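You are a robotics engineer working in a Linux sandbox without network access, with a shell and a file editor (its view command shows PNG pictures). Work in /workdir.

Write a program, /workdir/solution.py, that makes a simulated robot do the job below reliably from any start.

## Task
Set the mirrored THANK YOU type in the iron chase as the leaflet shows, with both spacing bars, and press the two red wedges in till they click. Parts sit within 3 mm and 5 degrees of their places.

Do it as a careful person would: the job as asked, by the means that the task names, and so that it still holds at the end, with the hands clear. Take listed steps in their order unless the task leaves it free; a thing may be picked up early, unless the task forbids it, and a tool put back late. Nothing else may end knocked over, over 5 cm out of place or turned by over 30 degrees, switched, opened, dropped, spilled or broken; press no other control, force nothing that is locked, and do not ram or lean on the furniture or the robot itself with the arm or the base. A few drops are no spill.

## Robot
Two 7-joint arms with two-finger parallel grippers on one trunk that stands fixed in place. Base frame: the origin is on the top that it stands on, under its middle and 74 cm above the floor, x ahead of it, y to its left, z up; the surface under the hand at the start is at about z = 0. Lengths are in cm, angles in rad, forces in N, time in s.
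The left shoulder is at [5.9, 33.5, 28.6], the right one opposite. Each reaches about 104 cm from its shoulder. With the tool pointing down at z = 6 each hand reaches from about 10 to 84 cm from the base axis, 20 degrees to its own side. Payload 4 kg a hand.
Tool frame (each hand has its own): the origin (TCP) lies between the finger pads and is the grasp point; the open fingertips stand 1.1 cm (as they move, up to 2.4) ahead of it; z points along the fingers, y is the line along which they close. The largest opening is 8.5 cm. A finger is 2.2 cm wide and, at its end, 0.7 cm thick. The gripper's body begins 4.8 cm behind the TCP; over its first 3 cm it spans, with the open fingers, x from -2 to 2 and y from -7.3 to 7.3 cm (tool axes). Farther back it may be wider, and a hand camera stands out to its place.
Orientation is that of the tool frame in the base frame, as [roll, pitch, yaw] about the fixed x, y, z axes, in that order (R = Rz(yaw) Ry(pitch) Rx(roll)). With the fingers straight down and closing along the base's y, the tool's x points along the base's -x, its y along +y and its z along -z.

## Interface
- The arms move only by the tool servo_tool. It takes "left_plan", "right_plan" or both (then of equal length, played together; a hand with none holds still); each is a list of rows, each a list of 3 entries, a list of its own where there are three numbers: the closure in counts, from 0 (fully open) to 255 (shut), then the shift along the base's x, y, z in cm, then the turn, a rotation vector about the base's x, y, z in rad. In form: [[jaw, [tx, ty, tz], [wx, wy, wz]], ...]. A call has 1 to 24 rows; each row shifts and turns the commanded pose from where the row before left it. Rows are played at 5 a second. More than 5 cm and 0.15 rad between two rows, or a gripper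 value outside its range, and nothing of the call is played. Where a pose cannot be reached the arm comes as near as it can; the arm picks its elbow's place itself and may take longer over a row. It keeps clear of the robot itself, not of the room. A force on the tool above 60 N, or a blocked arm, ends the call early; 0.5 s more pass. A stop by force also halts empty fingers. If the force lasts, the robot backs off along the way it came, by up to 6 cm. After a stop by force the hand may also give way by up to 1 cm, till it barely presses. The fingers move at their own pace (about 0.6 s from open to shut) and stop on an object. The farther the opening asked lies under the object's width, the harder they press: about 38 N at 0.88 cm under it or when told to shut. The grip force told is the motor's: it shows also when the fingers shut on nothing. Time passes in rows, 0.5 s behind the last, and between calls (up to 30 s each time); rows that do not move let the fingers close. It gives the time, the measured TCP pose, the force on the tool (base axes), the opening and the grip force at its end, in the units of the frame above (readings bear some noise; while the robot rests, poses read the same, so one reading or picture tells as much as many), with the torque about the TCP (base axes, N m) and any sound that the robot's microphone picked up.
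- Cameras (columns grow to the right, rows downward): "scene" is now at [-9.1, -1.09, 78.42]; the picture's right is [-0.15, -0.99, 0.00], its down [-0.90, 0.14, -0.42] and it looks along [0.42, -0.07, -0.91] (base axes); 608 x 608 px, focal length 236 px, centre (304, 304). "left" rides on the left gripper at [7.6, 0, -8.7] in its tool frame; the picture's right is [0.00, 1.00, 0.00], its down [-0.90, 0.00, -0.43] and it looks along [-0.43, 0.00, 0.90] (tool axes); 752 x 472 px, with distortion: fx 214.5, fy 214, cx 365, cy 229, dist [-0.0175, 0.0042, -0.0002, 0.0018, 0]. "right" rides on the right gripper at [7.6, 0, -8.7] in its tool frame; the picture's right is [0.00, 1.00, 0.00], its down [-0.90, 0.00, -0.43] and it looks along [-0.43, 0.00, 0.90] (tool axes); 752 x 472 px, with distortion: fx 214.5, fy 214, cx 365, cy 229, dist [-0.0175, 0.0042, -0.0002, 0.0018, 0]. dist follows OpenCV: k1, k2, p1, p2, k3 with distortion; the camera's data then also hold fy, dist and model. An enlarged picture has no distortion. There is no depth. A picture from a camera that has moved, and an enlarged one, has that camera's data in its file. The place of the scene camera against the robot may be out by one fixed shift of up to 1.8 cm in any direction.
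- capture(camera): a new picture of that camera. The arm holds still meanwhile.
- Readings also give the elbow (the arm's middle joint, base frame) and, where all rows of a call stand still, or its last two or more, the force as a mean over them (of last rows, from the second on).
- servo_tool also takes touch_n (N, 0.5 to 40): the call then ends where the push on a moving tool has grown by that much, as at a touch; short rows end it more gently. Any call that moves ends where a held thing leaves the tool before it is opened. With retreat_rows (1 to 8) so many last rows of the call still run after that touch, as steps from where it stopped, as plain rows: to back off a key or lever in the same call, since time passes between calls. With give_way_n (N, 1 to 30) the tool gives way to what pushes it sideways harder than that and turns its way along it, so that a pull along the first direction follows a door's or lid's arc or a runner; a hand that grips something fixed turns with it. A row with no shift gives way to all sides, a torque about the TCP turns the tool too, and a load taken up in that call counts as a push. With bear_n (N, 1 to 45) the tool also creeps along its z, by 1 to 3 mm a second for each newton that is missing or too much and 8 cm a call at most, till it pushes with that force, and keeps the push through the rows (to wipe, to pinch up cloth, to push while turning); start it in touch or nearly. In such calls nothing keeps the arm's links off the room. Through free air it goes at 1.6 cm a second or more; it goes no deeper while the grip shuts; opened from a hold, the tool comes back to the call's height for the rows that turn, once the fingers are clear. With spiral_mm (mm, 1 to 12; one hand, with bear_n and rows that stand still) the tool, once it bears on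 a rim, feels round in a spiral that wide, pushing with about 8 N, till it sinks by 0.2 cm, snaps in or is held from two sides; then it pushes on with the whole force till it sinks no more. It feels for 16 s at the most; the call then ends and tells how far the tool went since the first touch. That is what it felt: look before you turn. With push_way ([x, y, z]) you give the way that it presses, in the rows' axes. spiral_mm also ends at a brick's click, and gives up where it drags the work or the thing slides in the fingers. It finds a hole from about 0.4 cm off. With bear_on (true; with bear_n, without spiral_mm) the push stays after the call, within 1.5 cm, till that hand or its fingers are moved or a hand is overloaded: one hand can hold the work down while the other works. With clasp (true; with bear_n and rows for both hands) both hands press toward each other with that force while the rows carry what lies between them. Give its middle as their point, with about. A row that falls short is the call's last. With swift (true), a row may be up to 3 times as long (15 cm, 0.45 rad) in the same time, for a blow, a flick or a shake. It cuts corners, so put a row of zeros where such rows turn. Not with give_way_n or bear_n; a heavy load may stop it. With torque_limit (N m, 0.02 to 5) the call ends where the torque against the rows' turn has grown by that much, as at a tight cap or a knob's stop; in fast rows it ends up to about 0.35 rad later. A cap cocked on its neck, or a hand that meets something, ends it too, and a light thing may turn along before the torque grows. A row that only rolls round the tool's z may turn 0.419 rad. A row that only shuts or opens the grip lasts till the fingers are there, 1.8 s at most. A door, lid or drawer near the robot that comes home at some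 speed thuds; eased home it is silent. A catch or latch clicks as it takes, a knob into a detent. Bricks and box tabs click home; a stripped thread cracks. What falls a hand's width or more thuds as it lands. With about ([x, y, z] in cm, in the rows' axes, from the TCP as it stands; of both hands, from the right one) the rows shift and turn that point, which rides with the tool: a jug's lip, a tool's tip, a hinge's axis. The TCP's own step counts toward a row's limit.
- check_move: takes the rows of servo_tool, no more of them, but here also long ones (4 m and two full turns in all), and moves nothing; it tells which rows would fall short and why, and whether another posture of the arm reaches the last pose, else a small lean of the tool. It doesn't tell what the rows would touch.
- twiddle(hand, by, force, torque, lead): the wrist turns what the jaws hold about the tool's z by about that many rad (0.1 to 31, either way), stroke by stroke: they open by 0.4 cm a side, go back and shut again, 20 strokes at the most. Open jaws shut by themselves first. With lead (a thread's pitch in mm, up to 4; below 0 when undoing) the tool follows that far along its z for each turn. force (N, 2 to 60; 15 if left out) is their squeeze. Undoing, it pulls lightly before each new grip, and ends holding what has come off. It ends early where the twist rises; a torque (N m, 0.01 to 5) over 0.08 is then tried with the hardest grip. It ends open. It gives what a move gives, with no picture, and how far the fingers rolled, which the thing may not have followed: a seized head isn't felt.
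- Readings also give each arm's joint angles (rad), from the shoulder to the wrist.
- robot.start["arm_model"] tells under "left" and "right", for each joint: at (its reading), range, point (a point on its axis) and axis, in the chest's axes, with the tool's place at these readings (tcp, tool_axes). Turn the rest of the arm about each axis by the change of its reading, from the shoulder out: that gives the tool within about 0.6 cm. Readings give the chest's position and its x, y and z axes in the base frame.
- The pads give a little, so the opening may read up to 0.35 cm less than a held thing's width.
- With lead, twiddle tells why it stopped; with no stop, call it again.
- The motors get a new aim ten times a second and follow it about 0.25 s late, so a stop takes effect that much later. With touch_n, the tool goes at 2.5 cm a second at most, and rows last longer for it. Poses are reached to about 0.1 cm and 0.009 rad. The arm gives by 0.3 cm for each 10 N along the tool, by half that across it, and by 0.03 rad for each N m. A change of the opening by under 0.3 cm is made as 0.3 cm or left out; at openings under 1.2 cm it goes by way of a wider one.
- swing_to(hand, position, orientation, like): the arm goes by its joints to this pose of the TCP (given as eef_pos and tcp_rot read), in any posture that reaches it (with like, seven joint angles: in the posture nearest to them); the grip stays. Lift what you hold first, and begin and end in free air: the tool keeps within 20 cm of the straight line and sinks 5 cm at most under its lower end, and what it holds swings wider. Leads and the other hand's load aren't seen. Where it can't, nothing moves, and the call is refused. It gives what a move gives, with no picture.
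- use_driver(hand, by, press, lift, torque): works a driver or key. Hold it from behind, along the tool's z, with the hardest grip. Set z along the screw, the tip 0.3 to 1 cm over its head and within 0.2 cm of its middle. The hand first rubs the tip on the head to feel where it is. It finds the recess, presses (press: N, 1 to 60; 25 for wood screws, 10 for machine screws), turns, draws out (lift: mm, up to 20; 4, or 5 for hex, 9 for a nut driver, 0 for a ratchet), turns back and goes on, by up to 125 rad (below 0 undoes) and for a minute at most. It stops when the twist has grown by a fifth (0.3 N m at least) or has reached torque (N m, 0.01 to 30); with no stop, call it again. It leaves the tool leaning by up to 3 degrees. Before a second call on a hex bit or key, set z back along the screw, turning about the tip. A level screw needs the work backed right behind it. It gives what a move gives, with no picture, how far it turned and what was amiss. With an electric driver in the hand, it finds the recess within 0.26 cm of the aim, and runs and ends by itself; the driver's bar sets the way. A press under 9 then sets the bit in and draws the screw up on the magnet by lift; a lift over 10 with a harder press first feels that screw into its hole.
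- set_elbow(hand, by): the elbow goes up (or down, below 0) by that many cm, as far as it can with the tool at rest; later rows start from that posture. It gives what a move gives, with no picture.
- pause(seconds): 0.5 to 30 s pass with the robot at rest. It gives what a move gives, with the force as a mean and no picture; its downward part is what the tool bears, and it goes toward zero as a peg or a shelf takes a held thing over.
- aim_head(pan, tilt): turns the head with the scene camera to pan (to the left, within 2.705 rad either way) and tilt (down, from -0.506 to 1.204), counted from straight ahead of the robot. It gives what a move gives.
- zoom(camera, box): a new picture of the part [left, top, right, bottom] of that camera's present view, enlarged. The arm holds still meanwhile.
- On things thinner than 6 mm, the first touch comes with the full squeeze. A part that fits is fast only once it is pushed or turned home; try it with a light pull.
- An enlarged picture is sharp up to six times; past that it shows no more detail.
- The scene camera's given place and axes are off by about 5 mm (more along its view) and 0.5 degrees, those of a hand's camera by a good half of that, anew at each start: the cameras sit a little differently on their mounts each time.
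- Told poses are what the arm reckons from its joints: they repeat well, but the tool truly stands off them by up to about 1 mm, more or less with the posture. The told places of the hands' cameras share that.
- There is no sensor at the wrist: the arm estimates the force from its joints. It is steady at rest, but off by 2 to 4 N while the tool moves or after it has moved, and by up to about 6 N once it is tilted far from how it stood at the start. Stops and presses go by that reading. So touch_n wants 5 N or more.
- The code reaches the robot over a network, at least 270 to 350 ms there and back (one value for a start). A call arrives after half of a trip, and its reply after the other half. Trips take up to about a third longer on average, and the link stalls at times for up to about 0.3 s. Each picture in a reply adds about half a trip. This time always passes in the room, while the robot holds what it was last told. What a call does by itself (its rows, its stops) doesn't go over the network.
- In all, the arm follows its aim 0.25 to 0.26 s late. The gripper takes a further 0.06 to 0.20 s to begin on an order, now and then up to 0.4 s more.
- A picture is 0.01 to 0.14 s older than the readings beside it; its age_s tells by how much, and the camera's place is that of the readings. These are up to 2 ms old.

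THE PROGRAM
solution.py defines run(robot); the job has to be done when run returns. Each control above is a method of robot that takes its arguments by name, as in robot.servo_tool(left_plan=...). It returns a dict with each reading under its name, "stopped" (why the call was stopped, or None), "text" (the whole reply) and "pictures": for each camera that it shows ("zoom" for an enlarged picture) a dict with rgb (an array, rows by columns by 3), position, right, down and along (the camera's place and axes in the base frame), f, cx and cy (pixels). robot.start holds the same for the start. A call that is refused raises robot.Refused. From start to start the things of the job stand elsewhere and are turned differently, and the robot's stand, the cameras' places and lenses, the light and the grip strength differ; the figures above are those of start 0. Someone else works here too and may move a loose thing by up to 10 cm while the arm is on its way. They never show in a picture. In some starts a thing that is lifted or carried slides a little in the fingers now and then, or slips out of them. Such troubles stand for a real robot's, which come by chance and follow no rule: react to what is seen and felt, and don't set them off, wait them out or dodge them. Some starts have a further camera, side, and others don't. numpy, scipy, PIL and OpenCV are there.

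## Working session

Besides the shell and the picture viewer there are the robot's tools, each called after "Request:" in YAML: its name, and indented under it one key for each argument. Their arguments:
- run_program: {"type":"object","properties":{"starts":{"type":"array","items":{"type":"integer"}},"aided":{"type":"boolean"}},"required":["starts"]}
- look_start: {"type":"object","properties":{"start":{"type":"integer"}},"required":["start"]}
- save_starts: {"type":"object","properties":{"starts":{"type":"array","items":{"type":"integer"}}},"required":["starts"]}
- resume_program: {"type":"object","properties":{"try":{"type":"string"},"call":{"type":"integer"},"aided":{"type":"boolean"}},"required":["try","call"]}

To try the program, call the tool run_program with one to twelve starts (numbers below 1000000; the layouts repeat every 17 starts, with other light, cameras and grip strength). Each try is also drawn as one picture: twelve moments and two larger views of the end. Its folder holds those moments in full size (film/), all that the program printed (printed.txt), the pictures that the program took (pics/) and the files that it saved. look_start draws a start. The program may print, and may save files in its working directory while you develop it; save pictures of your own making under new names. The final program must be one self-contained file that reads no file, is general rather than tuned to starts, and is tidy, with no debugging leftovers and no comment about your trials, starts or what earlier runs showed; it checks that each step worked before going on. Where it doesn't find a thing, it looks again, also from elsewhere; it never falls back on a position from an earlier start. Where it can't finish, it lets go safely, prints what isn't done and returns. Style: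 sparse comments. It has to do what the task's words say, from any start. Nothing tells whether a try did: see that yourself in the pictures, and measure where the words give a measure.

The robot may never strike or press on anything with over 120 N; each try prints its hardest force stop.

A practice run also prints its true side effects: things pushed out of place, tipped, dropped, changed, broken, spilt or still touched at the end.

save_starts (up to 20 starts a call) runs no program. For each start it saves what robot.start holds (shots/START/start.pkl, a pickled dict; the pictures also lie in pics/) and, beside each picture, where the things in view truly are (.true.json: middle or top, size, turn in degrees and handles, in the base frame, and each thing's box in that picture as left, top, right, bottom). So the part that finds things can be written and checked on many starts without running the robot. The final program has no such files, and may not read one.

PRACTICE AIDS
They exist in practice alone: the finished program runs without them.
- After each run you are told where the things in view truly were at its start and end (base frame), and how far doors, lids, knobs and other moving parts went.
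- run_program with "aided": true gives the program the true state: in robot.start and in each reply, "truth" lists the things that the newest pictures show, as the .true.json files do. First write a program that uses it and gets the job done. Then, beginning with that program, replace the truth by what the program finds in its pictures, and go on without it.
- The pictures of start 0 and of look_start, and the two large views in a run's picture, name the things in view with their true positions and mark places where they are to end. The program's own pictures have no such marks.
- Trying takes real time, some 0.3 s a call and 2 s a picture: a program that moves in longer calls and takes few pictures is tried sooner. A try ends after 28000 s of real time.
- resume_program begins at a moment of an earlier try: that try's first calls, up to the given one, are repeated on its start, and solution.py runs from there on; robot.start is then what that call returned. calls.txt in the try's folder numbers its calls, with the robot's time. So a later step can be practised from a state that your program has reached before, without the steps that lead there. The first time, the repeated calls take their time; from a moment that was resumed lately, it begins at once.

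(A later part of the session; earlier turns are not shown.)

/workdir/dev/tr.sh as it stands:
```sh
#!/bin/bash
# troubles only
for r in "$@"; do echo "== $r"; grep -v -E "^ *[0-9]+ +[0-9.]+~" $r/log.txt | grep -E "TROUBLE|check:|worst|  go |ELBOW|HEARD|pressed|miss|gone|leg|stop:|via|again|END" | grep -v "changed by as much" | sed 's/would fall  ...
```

Request:
run_program:
  starts: [38,49,39,41,42,44,45,51,52,53,54,55]

```text
start 38: the program ran to its end; ended at 812 s after 503 calls; force stops 0; side effects: none; picture: runs/020_start38/film.png
truly, at the start (base frame, cm): iron chase middle [33.2, -4.5, 0.9], turned -90.0 degrees; letter t block middle [31.6, 9.8, 1.2], turned -120.0 degrees; letter h block middle [28.9, 28.7, 1.2], turned -170.0 degrees; letter a block middle [11.6, -20.6, 1.2], turned 134.0 degrees; letter n block middle [47.8, -12.3, 1.2], turned -162.0 degrees; letter k block middle [20.1, 17.8, 1.2], turned -1.0 degrees; star block middle [22.0, 8.6, 1.2], turned 136.0 degrees; letter y block middle [42.8, -21.8, 1.2], turned -43.0 degrees; letter o block middle [44.0, 9.6, 1.2], turned 33.0 degrees; letter u block middle [16.1, -6.0, 1.2], turned 133.0 degrees; heart block middle [15.2, -11.5, 1.2], turned 71.0 degrees; spacing bar middle [12.2, 4.8, 0.7], turned -91.0 degrees; spacing bar middle [43.3, 17.2, 0.7], turned 158.0 degrees; red wedge middle [48.3, 1.4, 1.1], turned 61.0 degrees; red wedge middle [31.5, -19.2, 1.1], turned -172.0 degrees; stamp handle middle [48.0, -39.0, 3.8], turned 90.0 degrees
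truly, at the end (base frame, cm): iron chase middle [33.2, -4.5, 0.9], turned -90.0 degrees; letter t block middle [37.8, -9.8, 2.0], turned -90.0 degrees; letter h block middle [37.8, -7.3, 2.0], turned -90.0 degrees; letter a block middle [37.8, -4.5, 2.0], turned -90.0 degrees; letter n block middle [37.8, -1.8, 2.0], turned -90.0 degrees; letter k block middle [37.8, 0.8, 2.0], turned -90.0 degrees; star block middle [32.8, -9.6, 2.0], turned -90.0 degrees; letter y block middle [32.8, -7.0, 2.0], turned -90.0 degrees; letter o block middle [32.8, -4.3, 2.0], turned 90.0 degrees; letter u block middle [32.8, -1.8, 2.0], turned -90.0 degrees; heart block middle [32.8, 0.7, 2.0], turned -90.0 degrees; spacing bar middle [30.3, -4.5, 1.5], turned -90.0 degrees; spacing bar middle [35.3, -4.5, 1.5], turned 90.0 degrees; red wedge middle [28.2, -8.0, 1.9], turned -90.0 degrees; red wedge middle [28.2, -1.0, 1.9], turned 90.0 degrees; stamp handle middle [42.0, -50.0, 3.8], turned 90.0 degrees
The type is set and both wedges have clicked.
 812.3  END []

start 49: the program ran to its end; ended at 791 s after 484 calls; force stops 0; side effects: none; picture: runs/020_start49/film.png
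truly, at the start (base frame, cm): iron chase middle [29.6, -1.5, 0.9], turned -97.0 degrees; letter t block middle [22.5, -27.4, 1.2], turned -101.0 degrees; letter h block middle [42.1, -9.1, 1.2], turned -172.0 degrees; letter a block middle [13.7, -14.0, 1.2], turned -150.0 degrees; letter n block middle [16.3, 11.3, 1.2], turned -72.0 degrees; letter k block middle [41.0, 21.9, 1.2], turned -105.0 degrees; star block middle [43.2, 6.2, 1.2], turned 47.0 degrees; letter y block middle [22.6, 13.9, 1.2], turned -87.0 degrees; letter o block middle [35.3, 30.3, 1.2], turned 79.0 degrees; letter u block middle [39.7, -16.7, 1.2], turned -176.0 degrees; heart block middle [16.7, -1.0, 1.2], turned 82.0 degrees; spacing bar middle [24.1, 28.1, 0.7], turned -153.0 degrees; spacing bar middle [38.1, 14.4, 0.7], turned -25.0 degrees; red wedge middle [20.4, -20.9, 1.1], turned -68.0 degrees; red wedge middle [26.7, -16.2, 1.1], turned 157.0 degrees; stamp handle middle [43.0, -34.0, 3.8], turned 90.0 degrees
truly, at the end (base frame, cm): iron chase middle [29.6, -1.5, 0.9], turned -97.0 degrees; letter t block middle [33.6, -7.3, 2.0], turned -97.0 degrees; letter h block middle [33.9, -4.8, 2.0], turned -97.0 degrees; letter a block middle [34.2, -2.1, 2.0], turned -97.0 degrees; letter n block middle [34.5, 0.6, 2.0], turned -97.0 degrees; letter k block middle [34.8, 3.2, 2.0], turned -97.0 degrees; star block middle [28.6, -6.6, 2.0], turned -97.0 degrees; letter y block middle [28.9, -4.0, 2.0], turned -97.0 degrees; letter o block middle [29.2, -1.3, 2.0], turned -97.0 degrees; letter u block middle [29.5, 1.2, 2.0], turned -97.0 degrees; heart block middle [29.8, 3.7, 2.0], turned -97.0 degrees; spacing bar middle [26.7, -1.2, 1.5], turned -97.0 degrees; spacing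 bar middle [31.7, -1.8, 1.5], turned -97.0 degrees; red wedge middle [24.2, -4.4, 1.9], turned -97.0 degrees; red wedge middle [25.0, 2.6, 1.9], turned 83.0 degrees; leaflet middle [58.4, -59.5, 13.3], turned -90.0 degrees
The type is set and both wedges have clicked.
 790.7  END []

start 39: the program ran to its end; ended at 840 s after 536 calls; force stops 0; side effects: none; picture: runs/020_start39/film.png
truly, at the start (base frame, cm): iron chase middle [16.4, -18.2, 0.9], turned 88.0 degrees; letter t block middle [40.8, -30.8, 1.2], turned 62.0 degrees; letter h block middle [41.6, -5.9, 1.2], turned 165.0 degrees; letter a block middle [32.7, -17.4, 1.2], turned 175.0 degrees; letter n block middle [24.8, 2.1, 1.2], turned -8.0 degrees; letter k block middle [14.1, 13.7, 1.2], turned 69.0 degrees; star block middle [46.9, 3.4, 1.2], turned 134.0 degrees; letter y block middle [24.9, -5.7, 1.2], turned 115.0 degrees; letter o block middle [40.0, 5.1, 1.2], turned -131.0 degrees; letter u block middle [44.6, -18.0, 1.2], turned 133.0 degrees; heart block middle [27.8, 29.8, 1.2], turned -147.0 degrees; spacing bar middle [29.1, 15.0, 0.7], turned -152.0 degrees; spacing bar middle [44.9, 19.2, 0.7], turned 69.0 degrees; red wedge middle [23.2, -31.5, 1.1], turned -118.0 degrees; red wedge middle [39.0, -22.1, 1.1], turned 142.0 degrees; stamp handle middle [48.0, -39.0, 3.8], turned 90.0 degrees
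truly, at the end (base frame, cm): iron chase middle [16.4, -18.2, 0.9], turned 88.0 degrees; letter t block middle [11.9, -12.9, 2.0], turned 88.0 degrees; letter h block middle [11.8, -15.3, 2.0], turned 88.0 degrees; letter a block middle [11.8, -18.0, 2.0], turned 88.0 degrees; letter n block middle [11.7, -20.8, 2.0], turned -92.0 degrees; letter k block middle [11.6, -23.4, 2.0], turned 88.0 degrees; star block middle [16.9, -13.1, 2.0], turned 88.0 degrees; letter y block middle [16.8, -15.7, 2.0], turned 88.0 degrees; letter o block middle [16.8, -18.4, 2.0], turned 88.0 degrees; letter u block middle [16.7, -20.9, 2.0], turned 88.0 degrees; heart block middle [16.6, -23.4, 2.0], turned 88.0 degrees; spacing bar middle [14.3, -18.1, 1.5], turned 88.0 degrees; spacing bar middle [19.3, -18.3, 1.5], turned -92.0 degrees; red wedge middle [21.5, -14.8, 1.9], turned -92.0 degrees; red wedge middle [21.3, -21.8, 1.9], turned 89.0 degrees; stamp handle middle [42.0, -50.0, 3.8], turned 90.0 degrees
The type is set and both wedges have clicked.
 839.7  END []

start 41: the program ran to its end; ended at 764 s after 481 calls; force stops 0; side effects: none; picture: runs/020_start41/film.png
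truly, at the start (base frame, cm): iron chase middle [33.7, 51.3, 0.9], turned -99.0 degrees; letter t block middle [19.2, 60.1, 1.2], turned 116.0 degrees; letter h block middle [48.6, 46.6, 1.2], turned 152.0 degrees; letter a block middle [47.2, 57.1, 1.2], turned 65.0 degrees; letter n block middle [37.1, 80.5, 1.2], turned 172.0 degrees; letter k block middle [54.8, 84.5, 1.2], turned 17.0 degrees; star block middle [46.0, 71.6, 1.2], turned 15.0 degrees; letter y block middle [22.4, 34.3, 1.2], turned -44.0 degrees; letter o block middle [39.7, 65.1, 1.2], turned -151.0 degrees; letter u block middle [41.8, 31.4, 1.2], turned -38.0 degrees; heart block middle [30.6, 66.6, 1.2], turned -118.0 degrees; spacing bar middle [18.4, 92.4, 0.7], turned 109.0 degrees; spacing bar middle [6.0, 66.2, 0.7], turned 162.0 degrees; red wedge middle [31.9, 37.3, 1.1], turned 54.0 degrees; red wedge middle [18.8, 44.4, 1.1], turned -144.0 degrees; stamp handle middle [42.0, 10.0, 3.8], turned 90.0 degrees
truly, at the end (base frame, cm): iron chase middle [33.7, 51.3, 0.9], turned -99.0 degrees; letter t block middle [37.4, 45.4, 2.0], turned -99.0 degrees; letter h block middle [37.8, 47.9, 2.0], turned 81.0 degrees; letter a block middle [38.2, 50.6, 2.0], turned -99.0 degrees; letter n block middle [38.6, 53.3, 2.0], turned -99.0 degrees; letter k block middle [39.0, 55.8, 2.0], turned -99.0 degrees; star block middle [32.5, 46.3, 2.0], turned -99.0 degrees; letter y block middle [32.9, 48.9, 2.0], turned -99.0 degrees; letter o block middle [33.3, 51.5, 2.0], turned -99.0 degrees; letter u block middle [33.7, 54.0, 2.0], turned -99.0 degrees; heart block middle [34.0, 56.5, 2.0], turned -99.0 degrees; spacing bar middle [30.8, 51.8, 1.5], turned 81.0 degrees; spacing bar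 middle [35.7, 51.0, 1.5], turned 81.0 degrees; red wedge middle [29.2, 55.5, 1.9], turned 81.0 degrees; red wedge middle [28.1, 48.6, 1.9], turned -99.0 degrees; label feeder middle [43.1, -60.5, 3.8], turned -90.0 degrees
The type is set and both wedges have clicked.
 764.0  END []

start 42: the program ran to its end; ended at 876 s after 513 calls; force stops 0; side effects: none; picture: runs/020_start42/film.png
truly, at the start (base frame, cm): iron chase middle [29.0, 38.6, 0.9], turned -95.0 degrees; letter t block middle [33.0, 19.7, 1.2], turned -118.0 degrees; letter h block middle [12.0, 41.6, 1.2], turned 141.0 degrees; letter a block middle [26.3, 25.8, 1.2], turned 88.0 degrees; letter n block middle [44.2, 51.6, 1.2], turned 52.0 degrees; letter k block middle [20.5, 55.7, 1.2], turned -13.0 degrees; star block middle [17.6, 72.3, 1.2], turned 167.0 degrees; letter y block middle [23.9, 13.8, 1.2], turned 14.0 degrees; letter o block middle [35.1, 54.8, 1.2], turned -128.0 degrees; letter u block middle [20.2, 19.6, 1.2], turned 130.0 degrees; heart block middle [31.7, 69.2, 1.2], turned 97.0 degrees; spacing bar middle [31.0, 79.9, 0.7], turned -118.0 degrees; spacing bar middle [41.9, 65.4, 0.7], turned 107.0 degrees; red wedge middle [40.4, 20.9, 1.1], turned -48.0 degrees; red wedge middle [43.6, 31.8, 1.1], turned -56.0 degrees; stamp handle middle [37.0, 6.0, 3.8], turned 90.0 degrees
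truly, at the end (base frame, cm): iron chase middle [29.0, 38.6, 0.9], turned -95.0 degrees; letter t block middle [33.1, 33.0, 2.0], turned -95.0 degrees; letter h block middle [33.4, 35.4, 2.0], turned -95.0 degrees; letter a block middle [33.6, 38.1, 2.0], turned -95.0 degrees; letter n block middle [33.9, 40.9, 2.0], turned 85.0 degrees; letter k block middle [34.1, 43.5, 2.0], turned -95.0 degrees; star block middle [28.2, 33.5, 2.0], turned -95.0 degrees; letter y block middle [28.4, 36.1, 2.0], turned -95.0 degrees; letter o block middle [28.6, 38.8, 2.0], turned -95.0 degrees; letter u block middle [28.9, 41.3, 2.0], turned -95.0 degrees; heart block middle [29.1, 43.8, 2.0], turned -95.0 degrees; spacing bar middle [26.1, 38.9, 1.5], turned -95.0 degrees; spacing bar middle [31.1, 38.4, 1.5], turned 85.0 degrees; red wedge middle [24.3, 42.5, 1.9], turned 85.0 degrees; red wedge middle [23.7, 35.6, 1.9], turned -95.0 degrees; label feeder middle [38.1, -75.5, 3.8], turned -90.0 degrees
Not set: K, heart.
 875.6  END ['K', 'heart']

start 44: the program ran to its end; ended at 833 s after 520 calls; force stops 0; side effects: none; picture: runs/020_start44/film.png
truly, at the start (base frame, cm): iron chase middle [39.5, -2.0, 0.9], turned -12.0 degrees; letter t block middle [15.7, 5.7, 1.2], turned 95.0 degrees; letter h block middle [37.7, 17.9, 1.2], turned -78.0 degrees; letter a block middle [44.7, -26.1, 1.2], turned -75.0 degrees; letter n block middle [4.3, 15.7, 1.2], turned -70.0 degrees; letter k block middle [37.5, 12.8, 1.2], turned -100.0 degrees; star block middle [8.7, 5.1, 1.2], turned -36.0 degrees; letter y block middle [23.1, 7.5, 1.2], turned -83.0 degrees; letter o block middle [23.3, -3.7, 1.2], turned -124.0 degrees; letter u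 block middle [23.0, -27.5, 1.2], turned 129.0 degrees; heart block middle [47.7, -15.1, 1.2], turned -165.0 degrees; spacing bar middle [24.1, 33.9, 0.7], turned -5.0 degrees; spacing bar middle [52.5, 17.0, 0.7], turned 32.0 degrees; red wedge middle [9.3, -9.1, 1.1], turned -8.0 degrees; red wedge middle [41.9, -20.9, 1.1], turned 103.0 degrees; stamp handle middle [48.0, -39.0, 3.8], turned 90.0 degrees
truly, at the end (base frame, cm): iron chase middle [39.5, -2.0, 0.9], turned -12.0 degrees; letter t block middle [45.7, 1.4, 2.0], turned -12.0 degrees; letter h block middle [43.2, 1.9, 2.0], turned -12.0 degrees; letter a block middle [40.6, 2.5, 2.0], turned -12.0 degrees; letter n block middle [37.8, 3.1, 2.0], turned 168.0 degrees; letter k block middle [35.3, 3.6, 2.0], turned -12.0 degrees; star block middle [44.5, -3.5, 2.0], turned -12.0 degrees; letter y block middle [41.9, -2.9, 2.0], turned -12.0 degrees; letter o block middle [39.3, -2.4, 2.0], turned -13.0 degrees; letter u block middle [36.8, -1.8, 2.0], turned -12.0 degrees; heart block middle [34.3, -1.3, 2.0], turned -12.0 degrees; spacing bar middle [38.9, -4.9, 1.5], turned -12.0 degrees; spacing bar middle [40.0, 0.1, 1.5], turned -12.0 degrees; red wedge middle [41.9, -7.6, 1.9], turned -12.0 degrees; red wedge middle [35.0, -6.2, 1.9], turned 168.0 degrees; stamp handle middle [42.0, -50.0, 3.8], turned 90.0 degrees
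The type is set and both wedges have clicked.
 833.0  END []

start 45: the program ran to its end; ended at 746 s after 479 calls; force stops 0; side effects: none; picture: runs/020_start45/film.png
truly, at the start (base frame, cm): iron chase middle [32.8, 62.5, 0.9], turned -94.0 degrees; letter t block middle [18.6, 52.3, 1.2], turned -71.0 degrees; letter h block middle [55.2, 83.1, 1.2], turned 68.0 degrees; letter a block middle [33.8, 34.8, 1.2], turned 100.0 degrees; letter n block middle [13.7, 76.4, 1.2], turned -150.0 degrees; letter k block middle [12.5, 51.4, 1.2], turned -99.0 degrees; star block middle [48.6, 70.8, 1.2], turned 106.0 degrees; letter y block middle [47.8, 36.8, 1.2], turned 143.0 degrees; letter o block middle [29.5, 83.7, 1.2], turned -49.0 degrees; letter u block middle [27.5, 40.8, 1.2], turned -120.0 degrees; heart block middle [24.5, 48.9, 1.2], turned -95.0 degrees; spacing bar middle [12.8, 83.2, 0.7], turned 172.0 degrees; spacing bar middle [31.7, 77.1, 0.7], turned -8.0 degrees; red wedge middle [18.2, 45.1, 1.1], turned 36.0 degrees; red wedge middle [33.7, 41.3, 1.1], turned 163.0 degrees; stamp handle middle [42.0, 10.0, 3.8], turned 90.0 degrees
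truly, at the end (base frame, cm): iron chase middle [32.8, 62.5, 0.9], turned -94.0 degrees; letter t block middle [37.0, 56.9, 2.0], turned -94.0 degrees; letter h block middle [37.2, 59.4, 2.0], turned 86.0 degrees; letter a block middle [37.4, 62.1, 2.0], turned -94.0 degrees; letter n block middle [37.6, 64.9, 2.0], turned -94.0 degrees; letter k block middle [37.7, 67.4, 2.0], turned -94.0 degrees; star block middle [32.1, 57.4, 2.0], turned -94.0 degrees; letter y block middle [32.2, 60.0, 2.0], turned -94.0 degrees; letter o block middle [32.4, 62.7, 2.0], turned -94.0 degrees; letter u block middle [32.6, 65.2, 2.0], turned -94.0 degrees; heart block middle [32.7, 67.7, 2.0], turned -94.0 degrees; spacing bar middle [34.9, 62.3, 1.5], turned 86.0 degrees; spacing bar middle [29.9, 62.7, 1.5], turned 86.0 degrees; red wedge middle [27.5, 59.3, 1.9], turned 87.0 degrees; red wedge middle [28.0, 66.3, 1.9], turned 86.0 degrees; label feeder middle [43.1, -60.5, 3.8], turned -90.0 degrees
The type is set and both wedges have clicked.
 746.0  END []

start 51: the program ran to its end; ended at 762 s after 499 calls; force stops 0; side effects: none; picture: runs/020_start51/film.png
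truly, at the start (base frame, cm): iron chase middle [33.9, -4.0, 0.9], turned 180.0 degrees; letter t block middle [13.8, -3.9, 1.2], turned 67.0 degrees; letter h block middle [23.3, 11.8, 1.2], turned -14.0 degrees; letter a block middle [16.3, -20.6, 1.2], turned -99.0 degrees; letter n block middle [33.0, 16.2, 1.2], turned -32.0 degrees; letter k block middle [21.4, 24.6, 1.2], turned -148.0 degrees; star block middle [27.2, 20.4, 1.2], turned -167.0 degrees; letter y block middle [21.0, -15.4, 1.2], turned -172.0 degrees; letter o block middle [17.9, 30.4, 1.2], turned 47.0 degrees; letter u block middle [45.8, -30.0, 1.2], turned -119.0 degrees; heart block middle [38.2, -21.0, 1.2], turned -176.0 degrees; spacing bar middle [41.1, 16.7, 0.7], turned -88.0 degrees; spacing bar middle [47.2, 17.4, 0.7], turned -100.0 degrees; red wedge middle [29.7, -29.1, 1.1], turned 3.0 degrees; red wedge middle [46.8, -2.6, 1.1], turned -40.0 degrees; stamp handle middle [48.0, -39.0, 3.8], turned 90.0 degrees
truly, at the end (base frame, cm): iron chase middle [33.9, -4.0, 0.9], turned 180.0 degrees; letter t block middle [28.7, -8.6, 2.0], turned 180.0 degrees; letter h block middle [31.2, -8.6, 2.0], turned 0.0 degrees; letter a block middle [33.9, -8.6, 2.0], turned 180.0 degrees; letter n block middle [36.6, -8.6, 2.0], turned 180.0 degrees; letter k block middle [39.2, -8.6, 2.0], turned 180.0 degrees; star block middle [28.7, -3.6, 2.0], turned 180.0 degrees; letter y block middle [31.4, -3.6, 2.0], turned 180.0 degrees; letter o block middle [34.1, -3.6, 2.0], turned 0.0 degrees; letter u block middle [36.6, -3.6, 2.0], turned 180.0 degrees; heart block middle [39.1, -3.6, 2.0], turned 180.0 degrees; spacing bar middle [33.9, -6.1, 1.5], turned 0.0 degrees; spacing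 bar middle [33.9, -1.1, 1.5], turned 0.0 degrees; red wedge middle [30.4, 1.0, 1.9], turned 0.0 degrees; red wedge middle [37.4, 1.0, 1.9], turned 0.0 degrees; stamp handle middle [42.0, -50.0, 3.8], turned 90.0 degrees
The type is set and both wedges have clicked.
 761.7  END []

start 52: the program ran to its end; ended at 628 s after 419 calls; force stops 0; side effects: none; picture: runs/020_start52/film.png
truly, at the start (base frame, cm): iron chase middle [31.5, -2.8, 0.9], turned -92.0 degrees; letter t block middle [15.2, -24.8, 1.2], turned -26.0 degrees; letter h block middle [14.0, 7.9, 1.2], turned -7.0 degrees; letter a block middle [41.5, -16.8, 1.2], turned -57.0 degrees; letter n block middle [31.9, 9.3, 1.2], turned 88.0 degrees; letter k block middle [39.7, 24.8, 1.2], turned -18.0 degrees; star block middle [30.4, 26.7, 1.2], turned -89.0 degrees; letter y block middle [39.0, -23.8, 1.2], turned 179.0 degrees; letter o block middle [40.6, 15.7, 1.2], turned 81.0 degrees; letter u block middle [28.2, -16.2, 1.2], turned -85.0 degrees; heart block middle [13.5, -5.4, 1.2], turned 18.0 degrees; spacing bar middle [29.5, 17.0, 0.7], turned -149.0 degrees; spacing bar middle [47.5, -4.6, 0.7], turned 57.0 degrees; red wedge middle [32.3, -28.6, 1.1], turned -26.0 degrees; red wedge middle [46.5, -25.4, 1.1], turned 19.0 degrees; leaflet middle [63.4, -4.5, 13.3], turned -90.0 degrees
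truly, at the end (base frame, cm): iron chase middle [31.5, -2.8, 0.9], turned -92.0 degrees; letter t block middle [35.9, -8.2, 2.0], turned -92.0 degrees; letter h block middle [36.0, -5.7, 2.0], turned -92.0 degrees; letter a block middle [36.1, -3.0, 2.0], turned -92.0 degrees; letter n block middle [36.2, -0.2, 2.0], turned 88.0 degrees; letter k block middle [36.3, 2.3, 2.0], turned -92.0 degrees; star block middle [30.9, -7.9, 2.0], turned -92.0 degrees; letter y block middle [31.0, -5.3, 2.0], turned -92.0 degrees; letter o block middle [31.1, -2.6, 2.0], turned 88.0 degrees; letter u block middle [31.2, 0.0, 2.0], turned -92.0 degrees; heart block middle [31.3, 2.5, 2.0], turned -92.0 degrees; spacing bar middle [33.6, -2.8, 1.5], turned 88.0 degrees; spacing bar middle [28.6, -2.6, 1.5], turned 88.0 degrees; red wedge middle [26.6, 1.0, 1.9], turned -92.0 degrees; red wedge middle [26.3, -6.0, 1.9], turned 87.0 degrees; stamp handle middle [42.0, -50.0, 3.8], turned 90.0 degrees
The type is set and both wedges have clicked.
 627.8  END []

start 53: the program ran to its end; ended at 1060 s after 710 calls; force stops 0; side effects: none; picture: runs/020_start53/film.png
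truly, at the start (base frame, cm): iron chase middle [33.1, 53.3, 0.9], turned -92.0 degrees; letter t block middle [37.5, 36.0, 1.2], turned 174.0 degrees; letter h block middle [6.3, 78.6, 1.2], turned 12.0 degrees; letter a block middle [34.1, 67.3, 1.2], turned 113.0 degrees; letter n block middle [30.1, 73.5, 1.2], turned 133.0 degrees; letter k block middle [40.9, 70.5, 1.2], turned 84.0 degrees; star block middle [23.7, 74.0, 1.2], turned 175.0 degrees; letter y block middle [19.1, 35.0, 1.2], turned 1.0 degrees; letter o block middle [39.5, 75.7, 1.2], turned -104.0 degrees; letter u block middle [43.7, 37.7, 1.2], turned 150.0 degrees; heart block middle [14.5, 48.5, 1.2], turned 142.0 degrees; spacing bar middle [28.5, 83.7, 0.7], turned -18.0 degrees; spacing bar middle [46.7, 58.9, 0.7], turned -115.0 degrees; red wedge middle [45.4, 26.8, 1.1], turned -153.0 degrees; red wedge middle [29.7, 35.8, 1.1], turned 0.0 degrees; stamp handle middle [42.0, 10.0, 3.8], turned 90.0 degrees
truly, at the end (base frame, cm): iron chase middle [33.1, 53.3, 0.9], turned -92.0 degrees; letter t block middle [37.5, 47.8, 2.0], turned -92.0 degrees; letter h block middle [37.6, 50.3, 2.0], turned -92.0 degrees; letter a block middle [37.7, 53.0, 2.0], turned -92.0 degrees; letter n block middle [37.8, 55.8, 2.0], turned 88.0 degrees; letter k block middle [37.9, 58.4, 2.0], turned -92.0 degrees; star block middle [32.5, 48.1, 2.0], turned -92.0 degrees; letter y block middle [32.6, 50.7, 2.0], turned -92.0 degrees; letter o block middle [32.7, 53.4, 2.0], turned -92.0 degrees; letter u block middle [32.8, 56.0, 2.0], turned -92.0 degrees; heart block middle [32.9, 58.5, 2.0], turned -92.0 degrees; spacing bar middle [35.2, 53.1, 1.5], turned 88.0 degrees; spacing bar middle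 [30.2, 53.4, 1.5], turned -92.0 degrees; red wedge middle [27.9, 50.0, 1.9], turned 88.0 degrees; red wedge middle [28.2, 57.0, 1.9], turned 88.0 degrees; label feeder middle [43.1, -60.5, 3.8], turned -90.0 degrees
The type is set and both wedges have clicked.
1059.6  END []

start 54: the program ran to its end; ended at 665 s after 414 calls; force stops 0; side effects: none; picture: runs/020_start54/film.png
truly, at the start (base frame, cm): iron chase middle [31.1, 56.4, 0.9], turned -90.0 degrees; letter t block middle [34.2, 28.3, 1.2], turned 113.0 degrees; letter h block middle [36.7, 43.7, 1.2], turned -14.0 degrees; letter a block middle [41.2, 33.9, 1.2], turned 166.0 degrees; letter n block middle [39.9, 74.3, 1.2], turned -46.0 degrees; letter k block middle [31.3, 81.3, 1.2], turned 159.0 degrees; star block middle [16.0, 71.9, 1.2], turned -9.0 degrees; letter y block middle [16.4, 54.4, 1.2], turned -102.0 degrees; letter o block middle [38.4, 84.0, 1.2], turned 48.0 degrees; letter u block middle [16.3, 64.0, 1.2], turned -54.0 degrees; heart block middle [26.8, 75.0, 1.2], turned -74.0 degrees; spacing bar middle [52.7, 82.5, 0.7], turned -12.0 degrees; spacing bar middle [43.6, 50.1, 0.7], turned -93.0 degrees; red wedge middle [43.7, 63.8, 1.1], turned 77.0 degrees; red wedge middle [24.8, 37.6, 1.1], turned -163.0 degrees; stamp handle middle [42.0, 10.0, 3.8], turned 90.0 degrees
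truly, at the end (base frame, cm): iron chase middle [31.1, 56.4, 0.9], turned -90.0 degrees; letter t block middle [35.7, 51.1, 2.0], turned -90.0 degrees; letter h block middle [35.7, 53.6, 2.0], turned 90.0 degrees; letter a block middle [35.7, 56.3, 2.0], turned -90.0 degrees; letter n block middle [35.7, 59.1, 2.0], turned -90.0 degrees; letter k block middle [35.7, 61.6, 2.0], turned -90.0 degrees; star block middle [30.7, 51.1, 2.0], turned -90.0 degrees; letter y block middle [30.7, 53.8, 2.0], turned -90.0 degrees; letter o block middle [30.7, 56.5, 2.0], turned 90.0 degrees; letter u block middle [30.7, 59.1, 2.0], turned -90.0 degrees; heart block middle [30.7, 61.6, 2.0], turned -90.0 degrees; spacing bar middle [28.2, 56.4, 1.5], turned -90.0 degrees; spacing bar middle [33.2, 56.4, 1.5], turned -90.0 degrees; red wedge middle [26.0, 59.9, 1.9], turned 91.0 degrees; red wedge middle [26.0, 52.9, 1.9], turned -89.0 degrees; label feeder middle [43.1, -60.5, 3.8], turned -90.0 degrees
The type is set and both wedges have clicked.
 664.9  END []

start 55: the program ran to its end; ended at 830 s after 514 calls; force stops 0; side effects: none; picture: runs/020_start55/film.png
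truly, at the start (base frame, cm): iron chase middle [33.2, -4.5, 0.9], turned -90.0 degrees; letter t block middle [31.6, 9.8, 1.2], turned -120.0 degrees; letter h block middle [28.9, 28.7, 1.2], turned -170.0 degrees; letter a block middle [11.7, -20.6, 1.2], turned 134.0 degrees; letter n block middle [47.8, -12.3, 1.2], turned -162.0 degrees; letter k block middle [20.1, 17.8, 1.2], turned -1.0 degrees; star block middle [22.0, 8.6, 1.2], turned 136.0 degrees; letter y block middle [42.8, -21.8, 1.2], turned -42.0 degrees; letter o block middle [44.0, 9.7, 1.2], turned 33.0 degrees; letter u block middle [16.1, -5.9, 1.2], turned 133.0 degrees; heart block middle [15.2, -11.5, 1.2], turned 71.0 degrees; spacing bar middle [12.2, 4.8, 0.7], turned -91.0 degrees; spacing bar middle [43.3, 17.2, 0.7], turned 158.0 degrees; red wedge middle [48.3, 1.4, 1.1], turned 61.0 degrees; red wedge middle [31.5, -19.2, 1.1], turned -172.0 degrees; stamp handle middle [48.0, -39.0, 3.8], turned 90.0 degrees
truly, at the end (base frame, cm): iron chase middle [33.2, -4.5, 0.9], turned -90.0 degrees; letter t block middle [37.8, -9.8, 2.0], turned -90.0 degrees; letter h block middle [37.8, -7.2, 2.0], turned -90.0 degrees; letter a block middle [37.8, -4.5, 2.0], turned -90.0 degrees; letter n block middle [37.8, -1.8, 2.0], turned -90.0 degrees; letter k block middle [37.8, 0.8, 2.0], turned -90.0 degrees; star block middle [32.8, -9.7, 2.0], turned -90.0 degrees; letter y block middle [32.8, -7.0, 2.0], turned -90.0 degrees; letter o block middle [32.8, -4.3, 2.0], turned 90.0 degrees; letter u block middle [32.8, -1.8, 2.0], turned -90.0 degrees; heart block middle [32.8, 0.7, 2.0], turned -90.0 degrees; spacing bar middle [30.2, -4.5, 1.5], turned -90.0 degrees; spacing bar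 middle [35.3, -4.4, 1.5], turned 90.0 degrees; red wedge middle [28.2, -8.0, 1.9], turned -90.0 degrees; red wedge middle [28.2, -1.0, 1.9], turned 90.0 degrees; stamp handle middle [42.0, -50.0, 3.8], turned 90.0 degrees
The type is set and both wedges have clicked.
 830.2  END []
```

```bash
cd /workdir; dev/tr.sh runs/020_* | grep -v -E "pressed|HEARD|stop:|leg" | head -150; tail -60 runs/020_start42/log.txt | cut -c1-200
```

```text
== runs/020_start38
 187 301.1     miss [0.01 0.57 2.15] [ 1.32  1.04  0.27  0.89 -0.24  1.23 -0.92]
 188 301.1    gone ('H', 0.4755555987358093)
 188 301.1  TROUBLE the H is not where it was
 216 341.7     worst 1.5 row 12 of 22 [-1.1   3.25  2.1 ] at [ 44.81 -40.57  27.45]
 501 802.7     go right [ 39.85 -56.15  42.  ] cost 3.0 top 42.0
 503 812.3  END []
== runs/020_start39
  52  69.1  PLAN K ('right', 0, 0.0) cost 13.4 [14.12 13.79 0.00 yaw 69.1 tilt 0.0] via [17.00 -2.00 0.00 yaw 0.0 tilt 0.0]
 139 220.9     worst 4.3 row 0 of 17 [ 9.5  3.  -7.5] at [  8.41 -27.03  21.32]
 139 220.9     go left [ 32.44 -17.42   8.11] cost 5.7 top 11.3
 186 296.1     miss [ 0.4  -1.5   2.07] [ 1.06  1.13  0.37  0.76 -0.65  1.22  1.36]
 187 296.1    gone ('T', 0.6043165326118469)
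 187 296.1  TROUBLE the T is not where it was
 201 315.6     miss [-0.1   0.02  1.56] [ 1.06  1.15  0.36  0.79 -0.65  1.18  1.37]
 275 427.6  TROUBLE the grip missed the heart
 286 440.7  PLAN heart ('right', 0, 0.0) cost 5.2 [18.69 28.38 0.00 yaw -141.9 tilt 0.0] via [17.00 -2.00 0.00 yaw 180.0 tilt 0.0]
 291 451.4     check: right hand : row 22, 23, 24 (row 22: the arm would meet the other arm; short by 2.1 cm and 0.0 rad; no clear posture reaches the last pose from here; it 
 292 451.4     check: right hand : row 22, 23, 24 (row 22: the arm would meet the other arm; short by 0.4 cm and 0.0 rad; no clear posture reaches the last pose from here; it 
 293 451.4     check: right hand : row 23, 24 (row 23: the arm would meet the other arm; short by 2.7 cm and 0.0 rad; no clear posture reaches the last pose from here; it does
 294 451.4     check: right hand : row 22, 23, 24 (row 22: the arm would meet the other arm; short by 0.5 cm and 0.0 rad; no clear posture reaches the last pose from here; it 
 295 451.4     check: right hand : row 23, 24 (row 23: the arm would meet the other arm; short by 2.6 cm and 0.0 rad; no clear posture reaches the last pose from here; it does
 296 451.4     check: right hand : row 23, 24 (row 23: the arm would meet the other arm; short by 2.1 cm and 0.017 rad; no clear posture reaches the last pose from here; it do
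 296 451.4  TROUBLE there is no clear way
 296 451.4  PLAN heart ('right', 0, -0.15) cost 6.8 [18.69 28.38 0.00 yaw -141.9 tilt 0.0] via [17.00 -2.00 0.00 yaw 180.0 tilt 0.0]
 536 839.7  END []
== runs/020_start41
  46  74.3  PLAN K ('left', 1, 0.15) cost 13.1 [54.97 84.55 0.00 yaw 16.3 tilt 0.0] via [37.00 72.00 0.00 yaw -90.0 tilt 0.0]
  47  74.3     worst 1.8 row 22 of 23 [-2.    7.46 -5.  ] at [62.95 83.84 12.43]
  47  74.3     go left [55.02 84.36  7.79] cost 7.2 top 33.0
  54  91.1     miss [0.54 0.27 1.85] [-0.58  1.2   0.62  0.71 -0.46  1.25 -0.92]
  91 159.5    gone None
  91 159.5  TROUBLE the K is not where it was
 318 509.8  PLAN Y ('right', 0, 0.15) cost 4.7 [22.50 34.49 0.00 yaw -43.9 tilt 0.0] via [37.00 30.00 0.00 yaw -135.0 tilt 0.0]
 321 514.4     check: right hand : row 19 (row 19: the arm would meet the other arm; short by 2.1 cm and 0.035 rad; another posture of the arm reaches the last pose)
 322 514.4     check: right hand : row 19 (row 19: the arm would meet the other arm; short by 1.6 cm and 0.035 rad; another posture of the arm reaches the last pose)
 322 514.4  TROUBLE there is no clear way
 322 514.4  PLAN Y ('left', 1, -0.45) cost 5.8 [22.50 34.49 0.00 yaw -43.9 tilt 0.0] via [39.00 36.00 0.00 yaw -90.0 tilt 0.0]
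 389 620.5     miss [-0.68  1.01  1.32] [-0.98  1.04  0.89  1.19 -0.79  1.24 -0.04]
 481 764.0  END []
== runs/020_start42
  76 133.2  PLAN N ('left', 1, -0.45) cost 5.9 [43.84 51.50 0.00 yaw 52.1 tilt 0.0] via [27.00 54.00 0.00 yaw 0.0 tilt 0.0]
 140 239.1  PLAN H ('left', 1, -0.6) cost 6.4 [11.71 41.47 0.00 yaw -39.1 tilt 0.0] via [23.00 54.00 0.00 yaw 0.0 tilt 0.0]
 224 377.1     miss [ 1.35 -0.66  0.18] [-1.1   1.17 -1.51  2.5   1.36  1.21 -2.82]
 356 602.2  PLAN bar ('left', 0, 0.3) cost 9.3 [30.73 79.79 0.00 yaw 62.2 tilt 0.0] via [29.00 66.00 0.00 yaw 0.0 tilt 0.0]
 436 741.5  PLAN wedge ('right', 1, 0.6) cost 7.4 [43.33 31.65 0.00 yaw -56.4 tilt 0.0] via [41.00 30.00 0.00 yaw -90.0 tilt 0.0]
 471 808.6  TROUBLE caught
 480 822.6  TROUBLE caught
 498 853.0     miss [ 1.6  -1.02 -0.26] [ 1.16  1.07 -0.41  0.85  0.37  1.12  0.  ]
 513 875.6  END ['K', 'heart']
== runs/020_start44
 187 301.8  TROUBLE the grip missed the H
 251 402.1  TROUBLE the bar has moved
 520 833.0  END []
== runs/020_start45
 148 238.6     miss [ 0.57 -0.1   2.03] [-0.64  1.21  0.64  0.58 -0.6   1.45 -0.22]
 149 238.6    gone None
 149 238.6  TROUBLE the H is not where it was
 157 246.5  PLAN H ('left', 1, 0.0) cost 4.4 [51.02 79.54 0.00 yaw 67.8 tilt 0.0] via [43.00 80.00 0.00 yaw 0.0 tilt 0.0]
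 338 527.3  PLAN star ('left', 1, 0.0) cost 5.5 [48.11 71.05 0.00 yaw 105.7 tilt 0.0] via [43.00 80.00 0.00 yaw -90.0 tilt 0.0]
 479 746.0  END []
== runs/020_start49
 313 501.6  PLAN star ('right', 1, -0.45) cost 5.5 [43.19 6.14 0.00 yaw 46.6 tilt 0.0] via [37.00 12.00 0.00 yaw 0.0 tilt 0.0]
 320 512.4     worst 4.3 row 32 of 33 [-1.1   5.01  1.06] at [47.28  9.18  7.41]
 320 512.4     go right [42.78  6.53  7.89] cost 8.7 top 42.0
 484 790.7  END []
== runs/020_start51
 155 248.2    gone None
 155 248.2  TROUBLE the A is not where it was
 311 481.6     check: right hand : row 12, 13 (row 12: the arm would meet the other arm; short by 1.7 cm and 0.035 rad; no clear posture reaches the last pose from here; it do
 312 481.6     check: right hand : row 13, 14 (row 13: the arm would meet the other arm; short by 1.6 cm and 0.035 rad; no clear posture reaches the last pose from here; it do
 313 481.6     check: right hand : row 12, 13 (row 12: the arm would meet the other arm; short by 2.1 cm and 0.035 rad; no clear posture reaches the last pose from here; it do
 314 481.6     check: right hand : row 13, 14 (row 13: the arm would meet the other arm; short by 2.0 cm and 0.035 rad; no clear posture reaches the last pose from here; it do
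 315 481.6     check: right hand : row 12, 13 (row 12: the arm would meet the other arm; short by 1.2 cm and 0.017 rad; no clear posture reaches the last pose from here; it do
 316 481.6     check: right hand : row 13, 14 (row 13: the arm would meet the other arm; short by 1.4 cm and 0.017 rad; no clear posture reaches the last pose from here; it do
 316 481.6  TROUBLE there is no clear way
 317 481.6     check: right hand : row 22, 23, 24 (row 22: the arm would meet the other arm; short by 1.3 cm and 0.122 rad; no clear posture reaches the last pose from here; i
 318 481.6     check: right hand : row 22, 23, 24 (row 22: the arm would meet the other arm; short by 1.4 cm and 0.14 rad; no clear posture reaches the last pose from here; it
 319 481.6     check: right hand : row 19, 20, 21, 22, 23, 24 (row 19: the arm would meet the other arm; short by 0.5 cm and 0.052 rad; no clear posture reaches the last pose 
 320 481.6     check: right hand : row 19, 20, 21, 22, 23, 24 (row 19: the arm would meet the other arm; short by 0.5 cm and 0.052 rad; no clear posture reaches the last pose 
 321 481.6     check: right hand : row 22, 23, 24 (row 22: the arm would meet the other arm; short by 1.0 cm and 0.105 rad; no clear posture reaches the last pose from here; i
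 322 481.6     check: right hand : row 22, 23, 24 (row 22: the arm would meet the other arm; short by 1.1 cm and 0.105 rad; no clear posture reaches the last pose from here; i
 322 481.6  TROUBLE there is no clear way
 322 481.6  PLAN O ('left', 1, -0.6) cost 6.5 [17.94 30.30 0.00 yaw 47.0 tilt 0.0] via [25.00 12.00 0.00 yaw 0.0 tilt 0.0]
 404 613.3     worst 0.6 row 16 of 17 [-2. -6. -5.] at [53.2  17.58 13.01]
 413 627.4     worst 6.1 row 0 of 25 [-2. -6. -5.] at [53.32 17.47  9.47]
 413 627.4     go left [34.49  0.09  7.3 ] cost 16.5 top 12.3
 499 761.7  END []
== runs/020_start52
  30  40.4    ELBOW [27.6, 36.19, 64.5] wall 44.0
  31  42.3    ELBOW [27.6, 36.19, 64.5] wall 44.0
  32  44.4    ELBOW [27.62, 36.22, 64.6] wall 44.0
  33  46.6    ELBOW [27.62, 36.22, 64.6] wall 44.0
  34  48.6    ELBOW [27.62, 36.22, 64.6] wall 44.0
  35  51.1    ELBOW [27.62, 36.22, 64.6] wall 44.0
 419 627.8  END []
== runs/020_start53
 127 209.1    gone None
 127 209.1  TROUBLE the N is not where it was
 197 312.9     worst 0.8 row 0 of 26 [ 2. -6. -5.] at [ 5.88 72.42  9.06]
 272 426.1  PLAN heart ('left', 1, -0.3) cost 5.3 [14.48 48.41 0.00 yaw 142.1 tilt 0.0] via [21.00 66.00 0.00 yaw 180.0 tilt 0.0]
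 275 430.1    gone ('heart', 0.3951890170574188)
 275 430.1  TROUBLE the heart is not where it was
 285 440.5  PLAN heart ('left', 1, -0.3) cost 5.3 [14.72 48.41 0.00 yaw 141.9 tilt 0.0] via [21.00 66.00 0.00 yaw 180.0 tilt 0.0]
 288 447.1    gone ('heart', 0.5618557333946228)
 288 447.1  TROUBLE the heart is not where it was
 301 455.6  PLAN heart ('left', 1, -0.3) cost 7.4 [14.72 48.42 0.00 yaw 142.1 tilt 0.0] via [19.00 56.00 0.00 yaw 180.0 tilt 0.0]
 304 467.1    gone ('Y', 0.27546629309654236)
 304 467.1  TROUBLE the heart is not where it was
 317 475.5  PLAN heart ('left', 1, -0.3) cost 9.3 [14.71 48.41 0.00 yaw 142.0 tilt 0.0] via [19.00 56.00 0.00 yaw 180.0 tilt 0.0]
 320 487.3    gone ('heart', 0.5773195624351501)
 320 487.3  TROUBLE the heart is not where it was
 337 505.4  PLAN heart ('left', 1, -0.3) cost 5.0 [14.60 48.33 0.00 yaw 142.0 tilt 0.0] via [19.00 56.00 0.00 yaw 180.0 tilt 0.0]
 340 511.1    gone ('heart', 0.6048110127449036)
 340 511.1  TROUBLE the heart is not where it was
 349 519.9  PLAN heart ('left', 1, -0.3) cost 4.9 [14.71 48.40 0.00 yaw 142.0 tilt 0.0] via [19.00 56.00 0.00 yaw 180.0 tilt 0.0]
 352 527.0    gone ('heart', 0.6048110127449036)
 352 527.0  TROUBLE the heart is not where it was
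 361 535.3  PLAN heart ('left', 1, -0.3) cost 4.9 [14.69 48.46 0.00 yaw 142.1 tilt 0.0] via [19.00 56.00 0.00 yaw 180.0 tilt 0.0]
 364 542.0    gone ('heart', 0.362542986869812)
 364 542.0  TROUBLE the heart is not where it was
 368 545.1  PLAN heart ('left', 1, -0.3) cost 7.6 [14.57 48.43 0.00 yaw 142.0 tilt 0.0] via [19.00 56.00 0.00 yaw 180.0 tilt 0.0]
 371 548.5    gone ('heart', 0.3951890170574188)
 371 548.5  TROUBLE the heart is not where it was
 417 600.9  PLAN heart ('left', 1, -0.3) cost 4.9 [14.42 48.32 0.00 yaw 141.9 tilt 0.0] via [19.00 56.00 0.00 yaw 180.0 tilt 0.0]
 422 619.3    gone ('star', 0.2380952537059784)
 422 619.3  TROUBLE the heart is not where it was
 440 638.3  PLAN heart ('left', 1, -0.3) cost 4.9 [14.64 48.38 0.00 yaw 142.0 tilt 0.0] via [19.00 56.00 0.00 yaw 180.0 tilt 0.0]
 520 763.0  PLAN Y ('right', 0, 0.0) cost 5.7 [19.11 34.92 0.00 yaw 1.1 tilt 0.0] via [27.00 28.00 0.00 yaw 135.0 tilt 0.0]
 523 767.3     check: right hand : row 23 (row 23: the arm would meet the other arm; short by 1.5 cm and 0.017 rad; another posture of the arm reaches the last pose)
 524 767.3     check: right hand : row 23 (row 23: the arm would meet the other arm; short by 1.1 cm and 0.0 rad; another posture of the arm reaches the last pose)
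 525 767.3     check: right hand : row 23 (row 23: the arm would meet the other arm; short by 1.6 cm and 0.017 rad; another posture of the arm reaches the last pose)
 526 767.3     check: right hand : row 23 (row 23: the arm would meet the other arm; short by 1.0 cm and 0.0 rad; another posture of the arm reaches the last pose)
 6731000.3~    go left [45.4  27.02  8.26] cost 0.0 top 11.1
 6741004.7~    miss [ 0.16  0.28 -0.88] [ 0.81  0.73  0.99  2.   -0.81  0.88 -1.4 ]
 6771008.1~    miss [ 0.02  0.31 -0.06] [ 0.66  0.68  0.74  2.02 -0.7   0.72 -1.51]
 6801011.8~    go left [27.94 49.63  7.8 ] cost 0.0 top 7.8
 6811015.0~    miss [ 0.22  0.33 -0.35] [ 0.43  0.52  0.59  2.17 -0.52  0.6  -0.87]
 6831018.9~    miss [-0.54 -0.75  0.04] [ 0.11  0.43  0.55  2.33 -0.48  0.48  0.24]
 6851022.8~    miss [ 0.4  -0.26  0.13] [-0.12  0.43  0.68  2.39 -0.59  0.48  1.33]
 6891026.5~    miss [-0.1  0.  -0.3] [-0.01  0.49  0.85  2.4  -0.76  0.53  1.52]
 6951037.6~    miss [ 0.22 -0.2   0.27] [ 0.06  0.45  0.95  2.37 -0.67  0.61  1.45]
 6961037.6~    go left [27.98 49.94  9.06] cost 0.0 top 11.3
 6971039.4~    miss [ 0.17  0.25 -0.3 ] [ 0.04  0.45  0.93  2.37 -0.67  0.6   1.46]
 6981041.0~    miss [ 0.13 -0.01 -0.12] [-0.03  0.51  0.85  2.4  -0.8   0.54  1.57]
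 7011047.4~    miss [-0.01 -0.31 -0.61] [ 0.04  0.45  0.93  2.38 -0.68  0.59  1.46]
 7041048.8~    go left [29.9  50.86 10.  ] cost 0.0 top 10.1
 7051052.7~    miss [ 0.7   0.07 -0.36] [ 0.18  0.55  1.14  2.31 -0.77  0.74  0.88]
 7081052.7~    go left [31.49 65.14 42.  ] cost 0.0 top 42.0
 7091058.0~    miss [-0.68 -0.15 -0.07] [-0.06  0.44  1.42  1.26 -0.45  1.79  0.46]
 469 804.1~   leg [-0.35 -0.07  1.8   0.18] at [-0.35 -0.09  1.76] [0.7, -0.3, 0.2]
 470 805.8~   leg [ 0.22 -0.07  1.8   0.18] at [ 0.21 -0.05  1.83] [-0.1, -0.8, 0.4]
 471 808.6~   leg [ 0.   -0.07  0.92] at [-0.   -0.1   1.41] [-0.4, -4.1, 7.5]
 471 808.6  TROUBLE caught
 473 810.6~    go right [23.65 35.83  8.18] cost 0.0 top 8.2
 474 812.5~    miss [-0.56  0.35  0.03] [ 1.17  1.11 -0.43  0.82  0.4   1.13 -0.01]
 475 812.5~   in hand [ 0.12 -0.   -0.  ] 0.81 free [0.13 0.   0.1 ] [-0.   -0.06  0.  ] 0.9
 476 812.5    chase [29.13 38.60 -0.00 yaw -95.1 tilt 0.0] 0.6
 477 815.0~    miss [-0.62  0.26 -0.18] [ 1.14  1.06 -0.43  0.95  0.41  0.99 -0.04]
 478 818.1~   leg [-0.35 -0.07  1.8   0.18] at [-0.36 -0.02  1.76] [-1.0, 0.3, 0.5]
 479 819.8~   leg [ 0.3  -0.07  1.8   0.18] at [ 0.21 -0.04  1.85] [-0.5, 0.7, 0.2]
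 480 822.6~   leg [ 0.   -0.07  0.92] at [ 0.01 -0.09  1.42] [-0.1, -3.5, 7.2]
 480 822.6  TROUBLE caught
 482 824.4~    go right [23.6  34.99  8.08] cost 0.0 top 8.1
 483 826.4~    miss [ 0.44  0.09 -0.13] [ 1.13  1.04 -0.42  0.99  0.41  0.97 -0.04]
 484 826.4    in hand [ 0.11  0.   -0.  ] 0.41 free [0.16 0.   0.08] [-0.   -0.08  0.  ] 0.9
 485 826.4    chase [28.96 38.60 -0.00 yaw -95.1 tilt 0.0] 0.53
 486 828.8~    miss [-0.47  0.17  0.3 ] [ 1.1   1.   -0.42  1.13  0.42  0.81 -0.07]
 487 831.8~   leg [ 0.35 -0.07  1.8  -0.18] at [ 0.33 -0.08  1.79] [0.6, -1.0, -0.3]
 488 833.5~   leg [-0.38 -0.07  1.8  -0.18] at [-0.19 -0.11  1.82] [0.8, -5.6, -1.2]
 489 836.4~   leg [ 0.   -0.07  0.92] at [-0.07 -0.02  0.95] [1.9, 2.5, 0.5]
 490 836.4    in hand [0.05 0.   0.  ] 0.42 free [-0.13 -0.    0.27] [-0.    0.03  0.  ] 0.81
 490 836.4~   seat [-0.20 -0.02 0.42 yaw 0.3 tilt 1.5] [1.27 1.26 1.19 1.18]
 492 840.6~    miss [-0.05 -0.07  0.73] [ 1.11  0.98 -0.42  1.1   0.4   0.85 -0.05]
 493 840.6~    go right [23.69 35.37  9.24] cost 0.0 top 11.5
 494 843.1~    miss [-0.14  0.45  0.64] [ 1.16  1.08 -0.41  0.83  0.38  1.14  0.  ]
 495 844.8~    miss [ 0.79 -0.57 -1.02] [ 1.17  1.13 -0.41  0.81  0.38  1.11  0.  ]
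 497 851.0    HEARD heard: snap
 497 851.0     stop: stopped in row 21 (right hand): the force on the tool changed by as much as was asked; the commanded pose now  [-0.3, -0.9, 1.3]
 497 851.0    pressed -0.07 [-0.3, -0.9, 1.3]
 498 853.0     miss [ 1.6  -1.02 -0.26] [ 1.16  1.07 -0.41  0.85  0.37  1.12  0.  ]
 500 854.5    SET wedge [-0.17 0.06 -0.00 yaw 0.5 tilt 0.1] 0.83
 501 854.5~    go right [26.56 30.98 10.  ] cost 0.0 top 10.2
 502 858.0~    miss [ 0.6  -1.07 -0.2 ] [ 1.15  1.09 -0.35  0.76  0.32  1.33 -0.13]
 503 858.0    chase [29.24 38.68 0.00 yaw -95.1 tilt 0.0] 0.76
 503 858.0    SET K [0.08 -0.02 -0.00 yaw 0.1 tilt 0.0] 0.5
 503 858.0    SET N [0.08 -0.03 -0.00 yaw 0.1 tilt 0.0] 0.92
 503 858.0    SET A [0.09 -0.04 -0.00 yaw -0.0 tilt 0.0] 0.94
 503 858.0    SET H [0.06 -0.04 -0.00 yaw 0.0 tilt 0.0] 0.99
 503 858.0    SET T [0.03 -0.05 -0.00 yaw -0.1 tilt 0.0] 0.97
 503 858.0    SET bar [0.00 0.00 0.00 yaw -0.0 tilt 0.0] 0.0
 503 858.0    SET heart [0.11 0.01 -0.00 yaw -0.0 tilt 0.0] 0.59
 503 858.0    SET U [0.08 0.01 -0.00 yaw 0.0 tilt 0.0] 0.78
 503 858.0    SET O [0.08 0.00 -0.00 yaw -0.0 tilt 0.0] 0.69
 503 858.0    SET Y [0.08 0.01 -0.00 yaw 0.0 tilt 0.0] 0.78
 503 858.0    SET star [0.05 0.01 -0.00 yaw 0.0 tilt 0.0] 0.86
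 503 858.0    SET bar [-0.04 -0.02 -0.00 yaw -0.0 tilt 0.0] 0.86
 503 858.0    SET wedge [-0.00 0.02 -0.00 yaw 0.0 tilt 0.0] 0.62
 503 858.0    SET wedge [0.00 0.02 -0.00 yaw 0.1 tilt 0.0] 0.83
 504 858.0    SET K [0.01 -0.02 -0.00 yaw 0.1 tilt 0.0] 0.33
 505 858.0    SET bar [0.25 -1.52 -0.00 yaw 0.1 tilt 0.0] 0.7
 506 858.0~    go right [28.55 30.9  10.  ] cost 0.0 top 10.1
 507 862.3~    miss [ 0.85 -0.3  -0.75] [ 1.13  1.11 -0.34  0.72  0.32  1.35 -0.12]
 508 862.3    SET bar [-0.02 -0.00 -0.00 yaw 0.0 tilt 0.0] 0.73
 509 862.3    SET heart [0.09 -0.02 -0.00 yaw 0.1 tilt 0.0] 0.5
 510 862.3~    go right [ 39.84 -56.17  42.  ] cost 3.0 top 42.0
 511 870.0~    miss [-0.16 -0.23 -0.26] [ 0.38  0.23 -0.19  1.4   0.04  1.52 -0.04]
 512 873.3~    miss [1.38 0.33 0.  ] [-0.1   0.22  0.13  1.31 -0.03  1.61  0.04]
 513 875.6~    miss [0.43 0.25 0.3 ] [-0.38  0.23  0.32  1.23 -0.08  1.68  0.08]
 513 875.6  END ['K', 'heart']
```

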